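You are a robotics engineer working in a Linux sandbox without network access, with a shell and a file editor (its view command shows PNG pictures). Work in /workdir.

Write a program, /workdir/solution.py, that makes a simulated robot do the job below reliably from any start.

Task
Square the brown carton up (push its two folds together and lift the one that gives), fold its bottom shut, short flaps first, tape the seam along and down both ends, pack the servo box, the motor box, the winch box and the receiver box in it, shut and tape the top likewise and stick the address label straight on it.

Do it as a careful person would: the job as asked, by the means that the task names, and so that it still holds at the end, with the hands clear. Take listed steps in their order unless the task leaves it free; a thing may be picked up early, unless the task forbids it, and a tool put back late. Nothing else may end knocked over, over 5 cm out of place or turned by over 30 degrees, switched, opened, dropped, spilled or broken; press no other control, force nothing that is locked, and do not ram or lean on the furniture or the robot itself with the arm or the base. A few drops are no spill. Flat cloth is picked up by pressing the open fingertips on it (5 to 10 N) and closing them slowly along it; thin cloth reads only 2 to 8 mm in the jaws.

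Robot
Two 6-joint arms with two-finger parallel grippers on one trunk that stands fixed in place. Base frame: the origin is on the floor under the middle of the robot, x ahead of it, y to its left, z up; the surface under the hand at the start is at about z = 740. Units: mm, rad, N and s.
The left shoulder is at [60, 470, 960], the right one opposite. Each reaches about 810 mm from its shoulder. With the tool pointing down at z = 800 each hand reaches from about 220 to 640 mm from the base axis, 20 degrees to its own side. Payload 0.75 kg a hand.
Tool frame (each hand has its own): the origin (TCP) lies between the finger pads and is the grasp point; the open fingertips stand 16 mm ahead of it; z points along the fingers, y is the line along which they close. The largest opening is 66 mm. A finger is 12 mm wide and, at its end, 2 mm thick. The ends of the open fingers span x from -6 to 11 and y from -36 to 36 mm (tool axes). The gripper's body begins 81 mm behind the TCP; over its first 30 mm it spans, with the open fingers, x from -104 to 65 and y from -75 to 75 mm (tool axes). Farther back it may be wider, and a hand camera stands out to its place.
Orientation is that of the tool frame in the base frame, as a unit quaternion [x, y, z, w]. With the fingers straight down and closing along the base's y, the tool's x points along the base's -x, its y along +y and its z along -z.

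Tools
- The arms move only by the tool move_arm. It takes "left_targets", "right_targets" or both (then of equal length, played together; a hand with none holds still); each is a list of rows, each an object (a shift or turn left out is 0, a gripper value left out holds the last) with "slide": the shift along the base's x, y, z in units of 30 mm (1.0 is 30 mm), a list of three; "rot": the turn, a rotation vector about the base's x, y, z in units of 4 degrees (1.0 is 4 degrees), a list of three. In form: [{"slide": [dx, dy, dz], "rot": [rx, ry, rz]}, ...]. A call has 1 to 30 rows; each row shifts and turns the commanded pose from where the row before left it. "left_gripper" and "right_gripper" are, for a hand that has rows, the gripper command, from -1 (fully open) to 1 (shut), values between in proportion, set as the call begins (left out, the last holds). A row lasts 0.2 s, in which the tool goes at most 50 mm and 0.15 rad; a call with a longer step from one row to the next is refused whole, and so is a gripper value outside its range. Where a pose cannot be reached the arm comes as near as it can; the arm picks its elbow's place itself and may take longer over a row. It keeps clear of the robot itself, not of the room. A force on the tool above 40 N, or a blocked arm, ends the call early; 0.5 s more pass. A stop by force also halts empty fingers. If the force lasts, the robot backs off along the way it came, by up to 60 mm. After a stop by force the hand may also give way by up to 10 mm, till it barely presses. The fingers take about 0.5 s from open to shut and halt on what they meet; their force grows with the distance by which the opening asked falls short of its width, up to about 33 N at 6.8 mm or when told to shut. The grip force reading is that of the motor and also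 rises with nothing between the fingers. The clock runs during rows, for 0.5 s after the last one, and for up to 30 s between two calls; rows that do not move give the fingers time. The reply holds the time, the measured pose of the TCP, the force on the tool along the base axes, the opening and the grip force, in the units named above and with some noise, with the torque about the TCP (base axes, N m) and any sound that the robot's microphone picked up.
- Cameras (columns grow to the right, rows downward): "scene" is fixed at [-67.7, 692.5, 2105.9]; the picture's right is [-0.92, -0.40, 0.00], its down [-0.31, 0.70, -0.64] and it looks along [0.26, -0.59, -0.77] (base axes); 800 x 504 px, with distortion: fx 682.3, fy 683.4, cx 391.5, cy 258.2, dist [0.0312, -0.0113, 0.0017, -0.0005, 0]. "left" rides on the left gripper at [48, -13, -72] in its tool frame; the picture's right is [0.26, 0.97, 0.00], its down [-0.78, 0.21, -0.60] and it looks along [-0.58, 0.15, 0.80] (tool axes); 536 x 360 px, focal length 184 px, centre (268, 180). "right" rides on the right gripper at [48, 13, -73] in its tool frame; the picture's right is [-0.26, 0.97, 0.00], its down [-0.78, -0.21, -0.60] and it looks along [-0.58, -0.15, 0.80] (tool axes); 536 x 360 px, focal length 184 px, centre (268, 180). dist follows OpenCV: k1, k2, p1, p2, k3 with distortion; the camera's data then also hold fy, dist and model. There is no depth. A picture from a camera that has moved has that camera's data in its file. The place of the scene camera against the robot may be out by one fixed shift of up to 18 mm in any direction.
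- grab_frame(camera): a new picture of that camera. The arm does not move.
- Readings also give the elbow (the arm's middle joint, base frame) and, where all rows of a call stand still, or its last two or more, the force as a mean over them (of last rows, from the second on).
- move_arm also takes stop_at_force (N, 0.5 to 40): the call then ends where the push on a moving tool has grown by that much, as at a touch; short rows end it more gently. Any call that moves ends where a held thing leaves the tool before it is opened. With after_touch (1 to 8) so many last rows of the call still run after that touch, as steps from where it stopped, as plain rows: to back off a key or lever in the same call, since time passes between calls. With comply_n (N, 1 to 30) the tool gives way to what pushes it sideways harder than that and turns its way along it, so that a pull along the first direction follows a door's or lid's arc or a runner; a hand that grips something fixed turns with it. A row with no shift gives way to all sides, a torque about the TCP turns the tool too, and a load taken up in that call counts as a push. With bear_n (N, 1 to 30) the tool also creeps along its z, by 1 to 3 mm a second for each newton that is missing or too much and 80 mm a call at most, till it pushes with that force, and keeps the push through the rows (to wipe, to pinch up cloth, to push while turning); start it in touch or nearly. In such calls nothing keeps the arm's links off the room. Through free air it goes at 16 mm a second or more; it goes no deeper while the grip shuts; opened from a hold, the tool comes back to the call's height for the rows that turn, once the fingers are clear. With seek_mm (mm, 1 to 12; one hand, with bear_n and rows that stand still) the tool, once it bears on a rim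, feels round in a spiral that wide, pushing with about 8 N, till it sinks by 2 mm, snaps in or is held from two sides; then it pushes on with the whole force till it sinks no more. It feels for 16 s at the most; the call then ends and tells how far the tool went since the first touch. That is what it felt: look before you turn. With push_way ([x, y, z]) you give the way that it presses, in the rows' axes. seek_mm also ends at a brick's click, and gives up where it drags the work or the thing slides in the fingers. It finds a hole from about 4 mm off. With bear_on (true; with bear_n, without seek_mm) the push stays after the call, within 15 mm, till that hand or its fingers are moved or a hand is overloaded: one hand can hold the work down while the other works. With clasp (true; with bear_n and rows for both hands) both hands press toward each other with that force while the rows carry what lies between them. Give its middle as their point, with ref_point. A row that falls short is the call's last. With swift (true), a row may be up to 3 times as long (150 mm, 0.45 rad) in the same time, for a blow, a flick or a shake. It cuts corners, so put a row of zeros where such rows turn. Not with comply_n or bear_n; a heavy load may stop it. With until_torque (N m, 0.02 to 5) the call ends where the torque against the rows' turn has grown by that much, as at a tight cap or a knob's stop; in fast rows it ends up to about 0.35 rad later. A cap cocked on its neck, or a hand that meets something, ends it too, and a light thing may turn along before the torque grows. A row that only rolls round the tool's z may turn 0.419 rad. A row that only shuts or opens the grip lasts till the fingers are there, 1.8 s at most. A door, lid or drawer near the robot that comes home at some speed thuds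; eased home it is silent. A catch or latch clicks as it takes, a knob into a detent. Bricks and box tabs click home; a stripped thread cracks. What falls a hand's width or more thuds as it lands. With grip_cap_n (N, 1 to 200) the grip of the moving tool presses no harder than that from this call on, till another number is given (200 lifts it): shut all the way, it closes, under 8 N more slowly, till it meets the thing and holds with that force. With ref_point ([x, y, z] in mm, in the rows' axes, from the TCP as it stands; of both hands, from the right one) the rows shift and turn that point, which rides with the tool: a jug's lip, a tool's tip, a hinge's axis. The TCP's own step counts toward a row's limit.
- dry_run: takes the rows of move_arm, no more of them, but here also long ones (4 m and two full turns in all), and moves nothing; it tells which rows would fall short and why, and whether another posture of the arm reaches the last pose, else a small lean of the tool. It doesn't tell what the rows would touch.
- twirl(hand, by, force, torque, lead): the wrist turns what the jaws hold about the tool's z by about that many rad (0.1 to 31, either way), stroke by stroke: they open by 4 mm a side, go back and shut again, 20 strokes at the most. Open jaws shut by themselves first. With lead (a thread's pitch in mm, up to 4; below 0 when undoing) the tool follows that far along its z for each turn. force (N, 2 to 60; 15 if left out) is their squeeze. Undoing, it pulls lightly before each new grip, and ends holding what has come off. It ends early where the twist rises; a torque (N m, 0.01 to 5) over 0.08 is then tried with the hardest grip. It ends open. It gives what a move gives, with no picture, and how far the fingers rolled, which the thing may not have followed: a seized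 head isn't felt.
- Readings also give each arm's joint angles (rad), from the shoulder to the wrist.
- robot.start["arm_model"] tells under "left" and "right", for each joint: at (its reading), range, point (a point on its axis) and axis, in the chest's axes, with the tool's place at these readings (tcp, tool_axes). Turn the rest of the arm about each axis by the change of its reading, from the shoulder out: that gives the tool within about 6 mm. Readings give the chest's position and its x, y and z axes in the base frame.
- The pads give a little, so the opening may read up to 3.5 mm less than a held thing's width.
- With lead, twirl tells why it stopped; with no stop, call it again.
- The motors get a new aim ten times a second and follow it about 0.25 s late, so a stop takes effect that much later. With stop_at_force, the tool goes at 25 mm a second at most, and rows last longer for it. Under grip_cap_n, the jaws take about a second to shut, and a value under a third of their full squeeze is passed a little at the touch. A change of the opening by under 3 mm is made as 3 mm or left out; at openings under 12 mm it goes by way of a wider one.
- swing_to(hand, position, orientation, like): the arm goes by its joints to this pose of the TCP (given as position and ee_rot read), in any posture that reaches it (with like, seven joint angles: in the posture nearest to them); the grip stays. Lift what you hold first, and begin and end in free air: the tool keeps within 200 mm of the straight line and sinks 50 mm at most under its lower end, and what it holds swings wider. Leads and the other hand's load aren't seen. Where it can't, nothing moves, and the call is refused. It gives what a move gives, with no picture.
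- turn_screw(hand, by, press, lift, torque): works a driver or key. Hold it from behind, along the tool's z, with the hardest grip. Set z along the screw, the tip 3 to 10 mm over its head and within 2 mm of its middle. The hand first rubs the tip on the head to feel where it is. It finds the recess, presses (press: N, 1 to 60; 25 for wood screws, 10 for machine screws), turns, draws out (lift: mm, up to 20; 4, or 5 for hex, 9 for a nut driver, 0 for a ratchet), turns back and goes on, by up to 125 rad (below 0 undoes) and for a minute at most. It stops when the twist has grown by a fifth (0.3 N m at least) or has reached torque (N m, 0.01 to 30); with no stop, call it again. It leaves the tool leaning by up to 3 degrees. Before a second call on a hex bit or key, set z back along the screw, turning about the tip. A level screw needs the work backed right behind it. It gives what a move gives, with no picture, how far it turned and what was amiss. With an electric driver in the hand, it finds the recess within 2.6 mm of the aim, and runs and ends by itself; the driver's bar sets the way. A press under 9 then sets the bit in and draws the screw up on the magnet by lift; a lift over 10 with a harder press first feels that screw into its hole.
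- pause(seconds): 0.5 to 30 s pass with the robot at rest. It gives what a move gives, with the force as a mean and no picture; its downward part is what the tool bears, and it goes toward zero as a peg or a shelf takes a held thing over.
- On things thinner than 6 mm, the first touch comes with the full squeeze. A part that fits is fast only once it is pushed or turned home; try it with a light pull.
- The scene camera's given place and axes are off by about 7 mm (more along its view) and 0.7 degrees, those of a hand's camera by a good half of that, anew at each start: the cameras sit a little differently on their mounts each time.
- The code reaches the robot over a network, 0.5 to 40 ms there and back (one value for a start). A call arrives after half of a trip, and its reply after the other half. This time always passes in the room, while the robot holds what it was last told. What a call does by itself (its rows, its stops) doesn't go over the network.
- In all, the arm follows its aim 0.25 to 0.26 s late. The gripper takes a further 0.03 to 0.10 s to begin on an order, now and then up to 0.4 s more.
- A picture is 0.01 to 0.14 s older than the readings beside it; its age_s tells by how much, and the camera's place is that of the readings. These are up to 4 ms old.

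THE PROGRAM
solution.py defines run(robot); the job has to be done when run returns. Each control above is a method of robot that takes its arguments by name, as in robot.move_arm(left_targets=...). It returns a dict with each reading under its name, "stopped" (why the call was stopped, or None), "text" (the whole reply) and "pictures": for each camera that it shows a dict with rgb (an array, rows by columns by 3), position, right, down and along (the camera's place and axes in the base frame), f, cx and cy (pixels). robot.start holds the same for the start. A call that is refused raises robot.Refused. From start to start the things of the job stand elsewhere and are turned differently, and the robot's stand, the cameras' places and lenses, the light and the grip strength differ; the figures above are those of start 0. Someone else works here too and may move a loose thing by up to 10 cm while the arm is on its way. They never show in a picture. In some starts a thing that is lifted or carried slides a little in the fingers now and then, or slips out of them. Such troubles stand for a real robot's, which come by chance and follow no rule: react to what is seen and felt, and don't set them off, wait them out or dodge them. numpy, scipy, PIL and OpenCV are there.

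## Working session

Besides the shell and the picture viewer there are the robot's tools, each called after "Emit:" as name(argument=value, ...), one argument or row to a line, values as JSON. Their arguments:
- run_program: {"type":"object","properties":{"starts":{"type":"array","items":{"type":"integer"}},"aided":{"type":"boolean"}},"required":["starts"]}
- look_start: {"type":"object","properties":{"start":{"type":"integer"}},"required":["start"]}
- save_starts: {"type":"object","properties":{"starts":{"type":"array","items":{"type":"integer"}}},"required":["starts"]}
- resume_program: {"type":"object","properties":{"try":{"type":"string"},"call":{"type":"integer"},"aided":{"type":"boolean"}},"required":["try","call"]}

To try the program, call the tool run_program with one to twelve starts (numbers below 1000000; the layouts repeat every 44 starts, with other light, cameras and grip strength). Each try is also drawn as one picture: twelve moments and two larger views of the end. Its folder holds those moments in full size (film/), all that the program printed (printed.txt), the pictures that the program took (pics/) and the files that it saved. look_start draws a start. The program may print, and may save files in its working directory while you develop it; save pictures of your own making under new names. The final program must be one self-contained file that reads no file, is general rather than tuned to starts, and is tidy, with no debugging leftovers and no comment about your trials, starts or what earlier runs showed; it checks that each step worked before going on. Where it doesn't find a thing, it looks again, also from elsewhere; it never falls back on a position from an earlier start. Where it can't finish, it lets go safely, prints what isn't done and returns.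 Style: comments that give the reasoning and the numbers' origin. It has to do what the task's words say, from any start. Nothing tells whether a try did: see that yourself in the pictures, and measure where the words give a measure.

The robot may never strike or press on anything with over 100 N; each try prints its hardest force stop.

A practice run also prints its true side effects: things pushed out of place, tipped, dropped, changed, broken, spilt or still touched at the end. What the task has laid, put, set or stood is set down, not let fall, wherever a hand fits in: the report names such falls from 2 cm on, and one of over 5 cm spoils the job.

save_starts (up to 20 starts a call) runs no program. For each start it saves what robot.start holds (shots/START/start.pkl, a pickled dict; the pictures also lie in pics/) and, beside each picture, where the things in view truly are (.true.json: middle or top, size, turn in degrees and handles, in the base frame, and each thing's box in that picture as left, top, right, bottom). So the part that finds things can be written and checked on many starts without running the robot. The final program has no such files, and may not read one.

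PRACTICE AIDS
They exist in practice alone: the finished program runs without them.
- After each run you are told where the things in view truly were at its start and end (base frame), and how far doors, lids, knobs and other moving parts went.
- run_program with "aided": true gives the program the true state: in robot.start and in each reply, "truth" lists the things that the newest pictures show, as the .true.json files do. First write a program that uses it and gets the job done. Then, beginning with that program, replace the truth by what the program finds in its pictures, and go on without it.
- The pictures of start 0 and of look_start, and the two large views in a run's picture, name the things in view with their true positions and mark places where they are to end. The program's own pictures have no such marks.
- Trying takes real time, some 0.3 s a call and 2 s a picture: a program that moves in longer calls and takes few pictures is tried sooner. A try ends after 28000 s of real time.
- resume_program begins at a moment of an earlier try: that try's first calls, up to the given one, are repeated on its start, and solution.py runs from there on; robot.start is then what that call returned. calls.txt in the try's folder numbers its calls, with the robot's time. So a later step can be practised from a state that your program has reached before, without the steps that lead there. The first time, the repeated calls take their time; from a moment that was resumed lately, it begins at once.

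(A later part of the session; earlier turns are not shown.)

View /workdir/v/a.png

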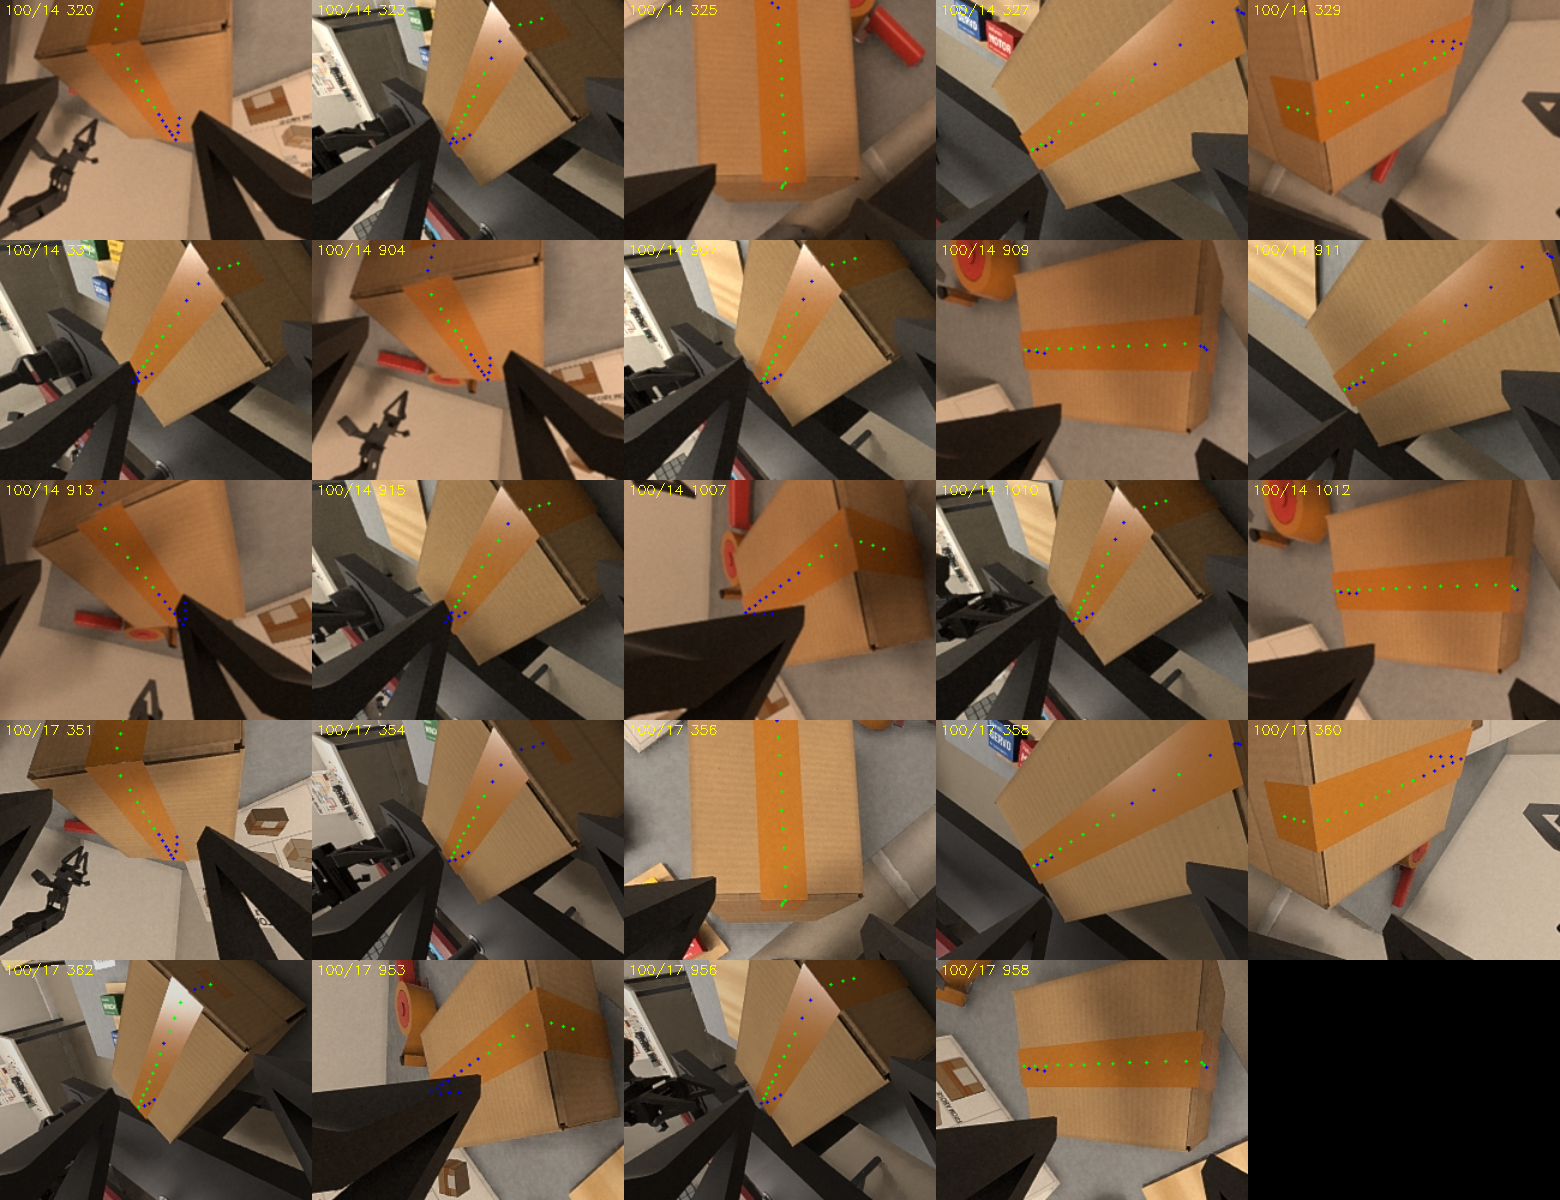

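```bash
cd /workdir; ls; wc -l src/*
```

```text
am.pkl
am.py
am2.pkl
am2.py
am3.py
build.sh
cl.py
dev.sh
ed.py
g1.py
g2.py
g3.py
lay.py
lg.py
m5.py
m7.py
mk.sh
mock.py
mont.py
offs.pkl
old
pics
poses.pkl
runs
short.sh
shots
solution.py
src
start0
survey.pkl
t1.py
t10.py
t11.py
t12.py
t13.py
t14.py
t15.py
t2.py
t3.py
t4.py
t5.py
t6.py
t7.py
t8.py
t9.py
v
vw.py
zoom.py
      0 src/__pycache__
     34 src/dv.py
      6 src/head.txt
    178 src/lib.py
    190 src/p1_geom.py
    221 src/p2_arm.py
    135 src/p3_room.py
    188 src/p4_plan.py
    333 src/p5_eye.py
    196 src/p6_things.py
    273 src/p7_know.py
    921 src/p8_steps.py
    152 src/p9_run.py
     19 src/vis0.py
   2846 total
```

```bash
cd /workdir; sed -n 1,420p src/p8_steps.py
```

```text
# ---------------------------------------------------------------- places for the work

TURNING_YAW = 10 * RAD       # its ends then point at the two hands
WORK_YAW = 52 * RAD          # the left hand can then hold the carton while the gun goes down either end
PACKING_YAW = 85 * RAD


def work_place(job):
    """Where the carton is shut: as near to the left arm as board and feeder allow.

    It keeps about as far from the table's edge as the board does, 30 mm from the robot's stand, and
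    with its flaps within the right arm's reach. The hand must fit beside the gun.
    """
    room, (x, y, _) = Blocks(job.room(without=GOODS)), job.home['board'].p
    x = np.clip(x + 5, 352, 425)
    for y in np.arange(min(y - 200, max(-140, job.home['tape gun'].p[1] + 270)), -400, -5):
        K = Carton.standing((x, y), WORK_YAW, 'bottom').rim
        outline = [(*K([u * 124, v * 87, 0])[:2], z, 0) for u in (-1, 0, 1) for v in (-1, 0, 1) for z in (TABLE + 5, TABLE + 70)]
        if room.clearance(np.array(outline)) > 22:
            return vec(x, y)
    raise Trouble('there is no free place for the carton')


def tipping_place(job):
    """Unsquared, the carton is 300 mm long."""
    x, y = work_place(job)
    return vec(x, min(y, job.places['board'].p[1] - 290))


def turning_place(job):
    """With its ends toward the two arms, the carton keeps 40 mm from the board and leaves the hand room by the gun."""
    return vec(job.home['board'].p[0] + 40, min(job.places['board'].p[1] - 272, max(-115, job.places['tape gun'].p[1] + 300)))


def packing_place(job):
    """Side on and well to the right of the board, so that a box can be put down between the two."""
    return vec(min(job.home['board'].p[0] + 5, 430), max(job.places['tape gun'].p[1] + 205, min(job.places['board'].p[1] - 420, -255)))


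# ---------------------------------------------------------------- squaring the carton up

def under_fold(angle, lead, below):
    """A finger's place (y, z) under the right fold, which turns about the front wall's edge."""
    return -LONG / 2 + lead - WIDE * np.cos(angle * RAD), WIDE * np.sin(angle * RAD) - below


def stand_at_folds(job, plans, places, enough):
    """Brings a hand to each fold, at the best of these places along them.

    The left fingertips stand on the table, or the carton would slip under them. They are set down
    a little off the fold, so as not to land on it; their last pose is the one against it.
    """
    both = max(possible(plans, places), key=lambda both: min(enough, both[0].room, both[1].room))
    stop, path = job.confirm('carton', *map(job.enter, both))
    job.body.move({job.left: stop[1:2], job.right: path[1:2]}, step=10)
    job.body.move({job.left: stop[1:2], job.right: path[1:2]})
    return stop[-1].shifted(Z * (job.touch(job.left).p[2] - stop[-1].p[2])), path


@patient
def crack_carton(job, force, skew):
    """Pushes the flat carton's folds together and lifts the right one till the walls have given.

    The push opens it only by the 3 mm that its line lies above the lower creases. So the fingers
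    stand upright, where they meet both layers, and rock through that.
    """
    body, left, right = job.body, job.left, job.right
    C = job.carton.pose
    way = C.R[:, 1]
    body.hands({left: 0, right: 0})
    # Angle of the walls, lean of the tool and push in N.
    steps = ((1.2, -2, force), (7, 6, force), (16, 8, 0.6 * force), (29, 8, 6), (42, 8, 2), (55, 8, 2))
    ajar = job.carton.shear / RAD - 2
    risen = Carton(C, 52 * RAD).blocks()

    def plans(x):
        stops = [[placed(TIP, R, C([x, y, z])) for y, z in ((137, 35), (136, 4), (127, 4))]
                 for R in leans((-60, -75, -90), (12, 18, 24), (0, 150, 180, 210), C.R)]
        pushes = [[placed(TIP, C.R @ rx((across + skew) * RAD) @ ry(along * RAD) @ DOWN @ rz(roll),
                          C([np.clip(x, -34, 34), y, z]))
                   for across, (y, z) in [(-2, (-304, 30)), (-2, (-303, 5))]
                   + [(across, under_fold(max(a, ajar), 4, 1.5 + a / 6)) for a, across, _ in steps]]
                  for along in (0, -15, 15) for roll in (0, np.pi)]
        return job.plan(left, stops, job.room() + risen), job.plan(right, pushes)

    stop, path = stand_at_folds(job, plans, (-34, 0, -64, 34), 8)
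    lift = Z * (job.touch(right).p[2] - path[1].p[2] + 5)
    pushes = [right.braced(pose.shifted(lift), way * s[2]) for pose, s in zip(path[2:], steps)]
    # The left arm is not led, and soon left alone: stretched out, it would read its own friction as a force of 25 N.
    body.move({left: [left.braced(stop, -way * s[2], standing=True) for s in steps[:3]], right: pushes[:3]},
              press=body.arms, unled=[left], step=4)
    body.move({right: pushes[3:]}, press=[right], step=5)
    body.go(right, *[pose.shifted(-way * 4) for pose in path[6:3:-1]], path[1].shifted(Z * 25), path[0].shifted(Z * 40), step=10)
    retreat(body, left, way * 14 + Z * 4, -90 * stop.R[:, 2])
    job.carton = job.carton.sheared(12 * RAD)


@patient
def open_carton(job):
    """Lifts the right fold of the cracked carton up and over, well past square."""
    body, left, right = job.body, job.left, job.right
    C, shear = job.carton.pose, job.carton.shear / RAD
    body.hands({left: 0, right: OPEN})
    first = under_fold(shear, -16, min(10, 3 * shear - 4))
    rise = [under_fold(a, 14, min(14, a)) for a in np.linspace(shear, 70, 7)]
    # Creases spring back to 0.4 of their largest fold. On the way over, the carton is slid to the
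    # right, to keep its left wall off the goods.
    over = [under_fold(a, slid - CARD / np.sin(a * RAD) + 18 / np.tan(a * RAD), below)
            for a, slid, below in ((90, 11, 14), (98, 8, 15), (108, 5, 16), (134, -35, 10),
                                   (120, -35, 18), (105, -35, 16), (92, -35, 12), (90, -36, 2))]
    risen = Carton(C, 88 * RAD).blocks()

    def plans(x):
        stops = [[placed(TIP, R, C([x, y, z])) for y, z in ((134, 35), (130, 7))]
                 for R in leans((-75, -90, -105), (30, 35, 42), (30, 120, 150, 180, 210), C.R)]
        pushes = [[placed(TIP - Y * OPEN / 2 * np.sign(R[1, 1]), R, C([np.clip(x, -34, 34), y, z]))
                   for y, z in [np.add(first, (-3, 35)), first] + rise + over]
                  for R in (C.R @ rx(20 * RAD) @ ry(along * RAD) @ DOWN @ rz(roll)
                            for along in (0, -15, 15, -28) for roll in (0, np.pi))]
        return job.plan(left, stops, job.room() + risen), job.plan(right, pushes)

    stop, path = stand_at_folds(job, plans, (-34, 0, 34, -64, 64, -74), 10)
    body.push(right, path[2:10], step=6)
    # The other finger now presses on top, so that the table's friction can take the left hand's place.
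    job.touch(right)
    job.bear(right, 16)
    retreat(body, left, -50 * stop.R[:, 2], C.R @ vec(0, 120, 130))
    body.push(right, path[10:12], step=7, bear_n=10, push_way=[0, 0, -1])
    body.push(right, path[12:13], step=7)
    body.push(right, path[13:15], step=7)
    body.push(right, path[15:], step=3)
    job.lift_off(right, C.R @ vec(0, -14, -20))
    retreat(body, right, Z * 60)
    job.carton = job.carton.sheared(77 * RAD).moved(Pose(-52 * C.R[:, 1]))


def tumbled(carton, edge, away, place, yaw, steps):
    """The carton as it tips `away` over an edge on the table, while it is dragged to a place and yaw.

    A step is the angle that it has tipped by, the part of the drag that is done, and the edge's height.
    """
    def moved(shift, angle, part, lift=0):
        R = rz(part * carton.swing_to(yaw)) @ turn(np.cross(Z, away) * angle * RAD)
        return carton.moved(placed(edge, R, edge + part * shift + Z * lift))

    shift = np.r_[place - moved(0, 90, 1).middle[:2], 0]
    return [moved(shift, *step) for step in steps]


def pinch_flaps(job, *arms):
    """A flap between the shut jaws reads 2 mm."""
    job.body.hands({arm: 0 for arm in arms})
    if min(arm.width for arm in arms) < 1:
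        raise Trouble('a flap is not in the jaws')


def leave_flaps(job, *arms):
    job.body.hands({arm: 50 for arm in arms})
    for arm in arms:
        retreat(job.body, arm, -70 * arm.pose.R[:, 2])


@patient
def tip_up(job, end, place, yaw):
    """Takes the lying carton by the upper flap of that end, and stands it on the other end."""
    body, right = job.body, job.right
    carton = job.carton
    away = carton.pose.R[:, 0] * (1 if end == 'bottom' else -1)
    low = Pose(vec(*carton.middle[:2], TABLE), frame(Z, x=away))
    edge = low([HIGH / 2 + (FLAP if end == 'bottom' else CARD), 0, 0])
    # At about 55 degrees the edge is right under the hand and would jam if it dragged, so there it is lifted.
    way = tumbled(carton, edge, low.R[:, 0], place, yaw,
                  ((25, 0.05), (38, 0.3, 6), (50, 0.75, 14), (55, 1, 14), (58, 1, 2), (70, 1, 1), (80, 1), (90, 1)))
    # The flap is taken in line with the carton's weight. It is bent up, as the hand cannot lie level.
    crease = low @ Pose((-HIGH / 2, 0, WIDE * np.sin(carton.shear) + CARD / 2))
    paths = []
    for R in leans((0, 15, 30, 45, -15, -30), [90], (90, 270)):
        grip = Pose((-60, 0, 0), R)
        first = crease @ Pose(R=ry(27 * RAD)) @ grip
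        paths.append([(first @ Pose((0, 0, -50))).shifted(-Z * 14), first.shifted(-Z * 14), first]
                     + [step.pose @ carton.pose.inv() @ crease @ grip for step in way])
    body.hands({right: 60})
    path, = job.confirm('carton', job.reach(right, paths))
    body.go(right, path[1], step=10, within=2)
    body.go(right, path[2], step=4, grips={right: 0}, rest=2)
    pinch_flaps(job, right)
    job.carton = Carton.standing(place, way[-1].yaw, end, job.carton.shear, carton.folds)
    body.carry(right, path[3:], within=None, step=12)
    leave_flaps(job, right)


def sliding(carton, place, yaw, shear):
    """The standing carton on its way to a place, yaw and shear."""
    middle, shift = carton.middle, np.r_[place - carton.middle[:2], 0]
    return [carton.sheared(carton.shear + t * (shear - carton.shear))
            .moved(placed(middle, rz(t * carton.swing_to(yaw)), middle + t * shift)) for t in (0, 0.33, 0.67, 1)]


def flap_paths(way, flap, spot, skews, bends=(0,)):
    """A hand's ways on to a spot of an upright flap, which it may bend outward, and on with the cartons of `way`."""
    paths = []
    for bent, skew, face in product(bends, skews, (Z, -Z)):
        grip = Pose((*spot, 0), frame(rz(skew * RAD) @ -X, y=face))
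        poses = [carton.folded({flap: -bent * RAD} if bent else {}).plate(flap) @ grip for carton in way]
        over = Pose(way[0].plate(flap)(grip.p), poses[0].R)
        paths.append([over @ Pose((0, 0, spot[0] - FLAP - 32)), over] + poses)
    return paths


@patient
def draw_square(job, place, yaw):
    """Each hand pinches a short flap toward a blunt corner; they draw the carton square, and to its place.

    The right hand then bends its flap in and keeps hold of it.
    """
    body, way = job.body, sliding(job.carton, place, yaw, 91 * RAD)
    near, far = job.carton.upper_flaps[:2]
    way += [way[-1].folded({far: a * RAD}) for a in (20, 40)]
    body.hands({job.left: OPEN, job.right: 50})
    # The right hand passes between the long flaps only with its camera on the near side. The left cannot reach that far upright.
    right, left = job.confirm('carton', job.reach(job.right, flap_paths(way, far, (68, -30), (10, 4))[::2]),
                              job.reach(job.left, flap_paths(way[:4], near, (48, -46), (0, -12, 12), (22, 33, 44))))
    body.go(job.right, right[1], step=12, within=2.5)
    body.go(job.left, left[1], step=12, within=3)
    body.move({job.left: left[2:3], job.right: right[2:3]}, step=7, grips=dict.fromkeys(body.arms, 0), rest=2)
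    pinch_flaps(job, *body.arms)
    job.carton = way[3]
    body.move({job.left: left[3:], job.right: right[3:6]}, step=6)
    body.move({job.left: left[-1:], job.right: right[5:]}, step=7)
    # The left flap keeps half of the bend that it was taken with.
    job.carton = way[-1].folded({near: np.arcsin(job.carton.plate(near).R[:, 2] @ left[-1].R[:, 2]) / -2})
    leave_flaps(job, job.left)
    return right[-2]


@patient
def crease_short(job):
    """The left hand pushes its short flap right in, in line with the right hand's hold."""
    K, flap = job.carton.rim, job.carton.upper_flaps[0]
    job.body.hands({job.left: 0})
    push, = job.confirm('carton', short_push(job, K.local(job.right.pose.p)[1]))
    job.body.push(job.left, push[1:], step=7)
    leave_short(job)
    job.carton = job.carton.folded({flap: 35 * RAD})


def square_up(job, place, yaw):
    """The carton would spring back at the next touch. Short flaps that lean in between the long ones keep it square."""
    eased = draw_square(job, place, yaw)
    job.find('carton', [job.left])
    crease_short(job)
    job.body.go(job.right, eased, step=7)
    leave_flaps(job, job.right)
    job.carton = job.carton.folded({job.carton.upper_flaps[1]: 25 * RAD})


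@patient
def shift_carton(job, place, yaw):
    """Slides the open, standing carton to a place, by a flap."""
    carton, right = job.carton, job.right
    # The flap has about 3 degrees of play in the jaws.
    way = sliding(carton, place, yaw + np.clip(carton.swing_to(yaw), -3 * RAD, 3 * RAD), carton.shear)
    job.body.hands({right: 44})
    path, = job.confirm('carton', job.reach(right, [path for flap in carton.upper_flaps if carton.fold(flap) < 35
                                                    for path in flap_paths(way, flap, (60, 0), (0, -20, 20, -40, 40))]))
    job.body.go(right, path[1], step=12, within=2)
    pinch_flaps(job, right)
    job.carton = way[-1]
    job.body.carry(right, path[3:], step=12)
    leave_flaps(job, right)


# ---------------------------------------------------------------- folding an end shut

def on_short(side, angle, reach, along, off=3.0):
    """A point `off` outside a short flap that is folded by `angle`, in the rim's frame."""
    c, s = np.cos(angle * RAD), np.sin(angle * RAD)
    return vec(side * (LONG / 2 - reach * s + off * c), along, -CARD + reach * c + off * s)


def on_long(side, angle, reach, along, off=3.0):
    c, s = np.cos(angle * RAD), np.sin(angle * RAD)
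    return vec(along, side * (WIDE / 2 - reach * s + off * c), reach * c + off * s)


def folding(job, flap):
    """A flap's angles, from where it is to right in."""
    return np.linspace(min(job.carton.fold(flap), 60), 91, 7)


def short_push(job, line):
    """Brings the left hand before the short flap on its side, to push it in along a line of the rim's frame."""
    K, shorts = job.carton.rim, job.carton.upper_flaps[:2]
    angles = folding(job, shorts[0])
    points = [on_short(-1, angles[0], 64, line, 45)] + [on_short(-1, a, 64 - a / 7, line) for a in angles]
    return job.reach(job.left, [[placed(TIP, R, K(point)) for point in points]
                                for R in leans((0, -12, -25), (45, 55, 65, 72), (0, 90, 180, 270), K.R)],
                     job.room() + job.carton.blocks(shorts))


def leave_short(job):
    K = job.carton.rim
    retreat(job.body, job.left, K.R @ vec(-15, 0, 20), K.R @ vec(-90, 0, 40), step=14)


@patient
def fold_shorts(job):
    """Pushes the short flaps against each other, and leaves the right jaws as a wedge between their edges.

    Every flap springs back when let go, and the carton slides at a touch. So each push has a
    counter-push, and each flap is held till the next one lies on it.
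    """
    body, left, right = job.body, job.left, job.right
    shorts = job.carton.upper_flaps[:2]
    angles = folding(job, shorts[1])
    body.hands({left: 0, right: OPEN})
    line = -9      # as far from the first long flap as the hand's camera allows

    def pose(point, finger=0, tilt=0):
        K = job.carton.rim
        return placed(TIP - Y * finger, K.R @ rx(tilt * RAD) @ frame(-Z, x=-Y), K(point))

    paths = [[pose(on_short(1, a, reach, line, off), 34, tilt * max(0, 1 - a / 60))
              for a, reach, off in [(angles[0], 110, 30), (angles[0], 68, 30)] + [(a, 68 + a / 15, 3) for a in angles]]
             for tilt in (0, 15, 25)]
    wedge, push = job.confirm('carton', job.reach(right, paths), short_push(job, line))
    body.go(right, wedge[1], step=12, within=2)
    body.move({left: push[1:], right: wedge[2:]}, step=7)
    job.carton = job.carton.folded({flap: np.pi / 2 for flap in shorts})
    # The weaker flap has given first, and the carton has slid that way.
    match = job.track('carton', job.glance('carton'))
    x, _, z = job.carton.rim.local(left.pose(TIP))
    if match.refuted or not -100 < x < -40 or z > 16:
        raise Trouble('the carton has slid from under the fingers')
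    body.go(right, *[pose((x, line, z)) for x, z in ((2, -6), (0, -15), (0, -23))], step=5)
    leave_short(job)


@patient
def fold_first_long(job):
    """A push would only slide the carton, so the left hand takes the flap by its end, turns it in and keeps hold."""
    body, left, right = job.body, job.left, job.right
    flap = job.carton.upper_flaps[2]
    way = sliding(job.carton, work_place(job), WORK_YAW, job.carton.shear)
    # From 38 degrees on it holds the short flaps, and the carton is drawn back to its place. At 68 the lower finger meets them.
    steps = [carton.rim @ Pose((0, WIDE / 2, 0), rx(max(a, carton.fold(flap)) * RAD))
             for carton, a in zip(way[:1] * 2 + way + way[-1:], (-30, 19, 38, 48, 58, 68, 38))]
    paths = []
    for slant, face in product((0, 12, 24, 36, -10), (Y, -Y)):
        grip = Pose((8 - LONG / 2, 0, 68), ry(slant * RAD) @ frame(X, y=face))
        paths.append([steps[0] @ grip @ Pose((0, 0, -48))] + [step @ grip for step in steps])
    body.hands({left: 36})
    path, = job.confirm('carton', job.reach(left, paths))
    body.go(left, path[1], step=8, within=2)
    pinch_flaps(job, left)
    body.push(left, path[2:4], step=7)
    if right.pose.p[2] < steps[0].p[2] + 20:
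        body.go(right, right.pose.shifted(Z * 140), step=15, grips={right: 56})
    body.push(left, path[4:-1], step=7)
    job.carton = way[-1].folded({flap: 65 * RAD})
    return path[-1]


@patient
def fold_second_long(job):
    """The upper right finger folds the last flap and stays on it; the lower one backs the wall."""
    body, right = job.body, job.right
    K, flap = job.carton.rim, job.carton.upper_flaps[3]
    angles, paths = folding(job, flap), []
    for R in leans((90, 105, 120), (35, 45), (90, 270), K.R):
        across = R[:, 1] * np.sign(R[2, 1]) * OPEN
        last = across @ K.R[:, 1] - CARD
        points = [on_long(-1, angles[0], 66, -45, 35)] + [on_long(-1, a, np.interp(a, (0, 91), (70, last)), -45) for a in angles]
        paths.append([placed(TIP, R, K(point) - across / 2) for point in points])
    body.hands({right: OPEN})
    path, = job.confirm('carton', job.reach(right, paths, job.room() + job.carton.blocks([flap])))
    body.push(right, path[1:5], step=7)
    body.push(right, path[5:], step=7)
    job.bear(right, 14)
    job.carton = job.carton.folded({flap: np.pi / 2})


@patient
def hold_seam(job):
    """One left finger folds the first long flap right down; the other lands on the second one."""
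    body, left, right = job.body, job.left, job.right
    K, flap = job.carton.rim, job.carton.upper_flaps[2]
    angles, paths = folding(job, flap), []
    for R in leans((0, -12, -24), (35, 45, 55, 65), (0, 180), K.R):
        across = R[:, 1] * np.sign(R[:, 1] @ K.R[:, 1]) * 62
        x = -97 + across @ K.R[:, 0]
        points = [on_long(1, angles[0], 66, x, 24)] + [on_long(1, a, np.interp(a, (30, 91), (68, 56)), x, 5) for a in angles]
        paths.append([placed(TIP, R, K(point) - across / 2) for point in points])
    body.hands({left: 60})
    hold, = job.confirm('carton', job.reach(left, paths, job.room() + job.carton.blocks([flap])))
    body.push(left, hold[1:], step=7)
    job.bear(left, 19)
    if right.bearing:
        job.lift_off(right, K.R[:, 1] * -14)
        retreat(body, right, K.R @ vec(30, -40, 80))
    job.carton = job.carton.folded({flap: np.pi / 2})


def fold_shut(job):
    """Short flaps first, then the long ones; the left hand stays on the seam."""
    def check(free, *least):
        job.find('carton', [free])
        if any(job.carton.fold(flap) < angle for flap, angle in zip(job.carton.upper_flaps[2:], least)):
            raise Trouble('a flap has not stayed down')

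    first, second = job.carton.upper_flaps[2:]
    if max(job.carton.fold(first), job.carton.fold(second)) < 22:
        fold_shorts(job)
    if min(job.carton.fold(first), job.carton.fold(second)) < 80:
        eased = fold_first_long(job)
        check(job.right, 45)
        fold_second_long(job)
        job.body.go(job.left, eased, step=7)
        leave_flaps(job, job.left)
```

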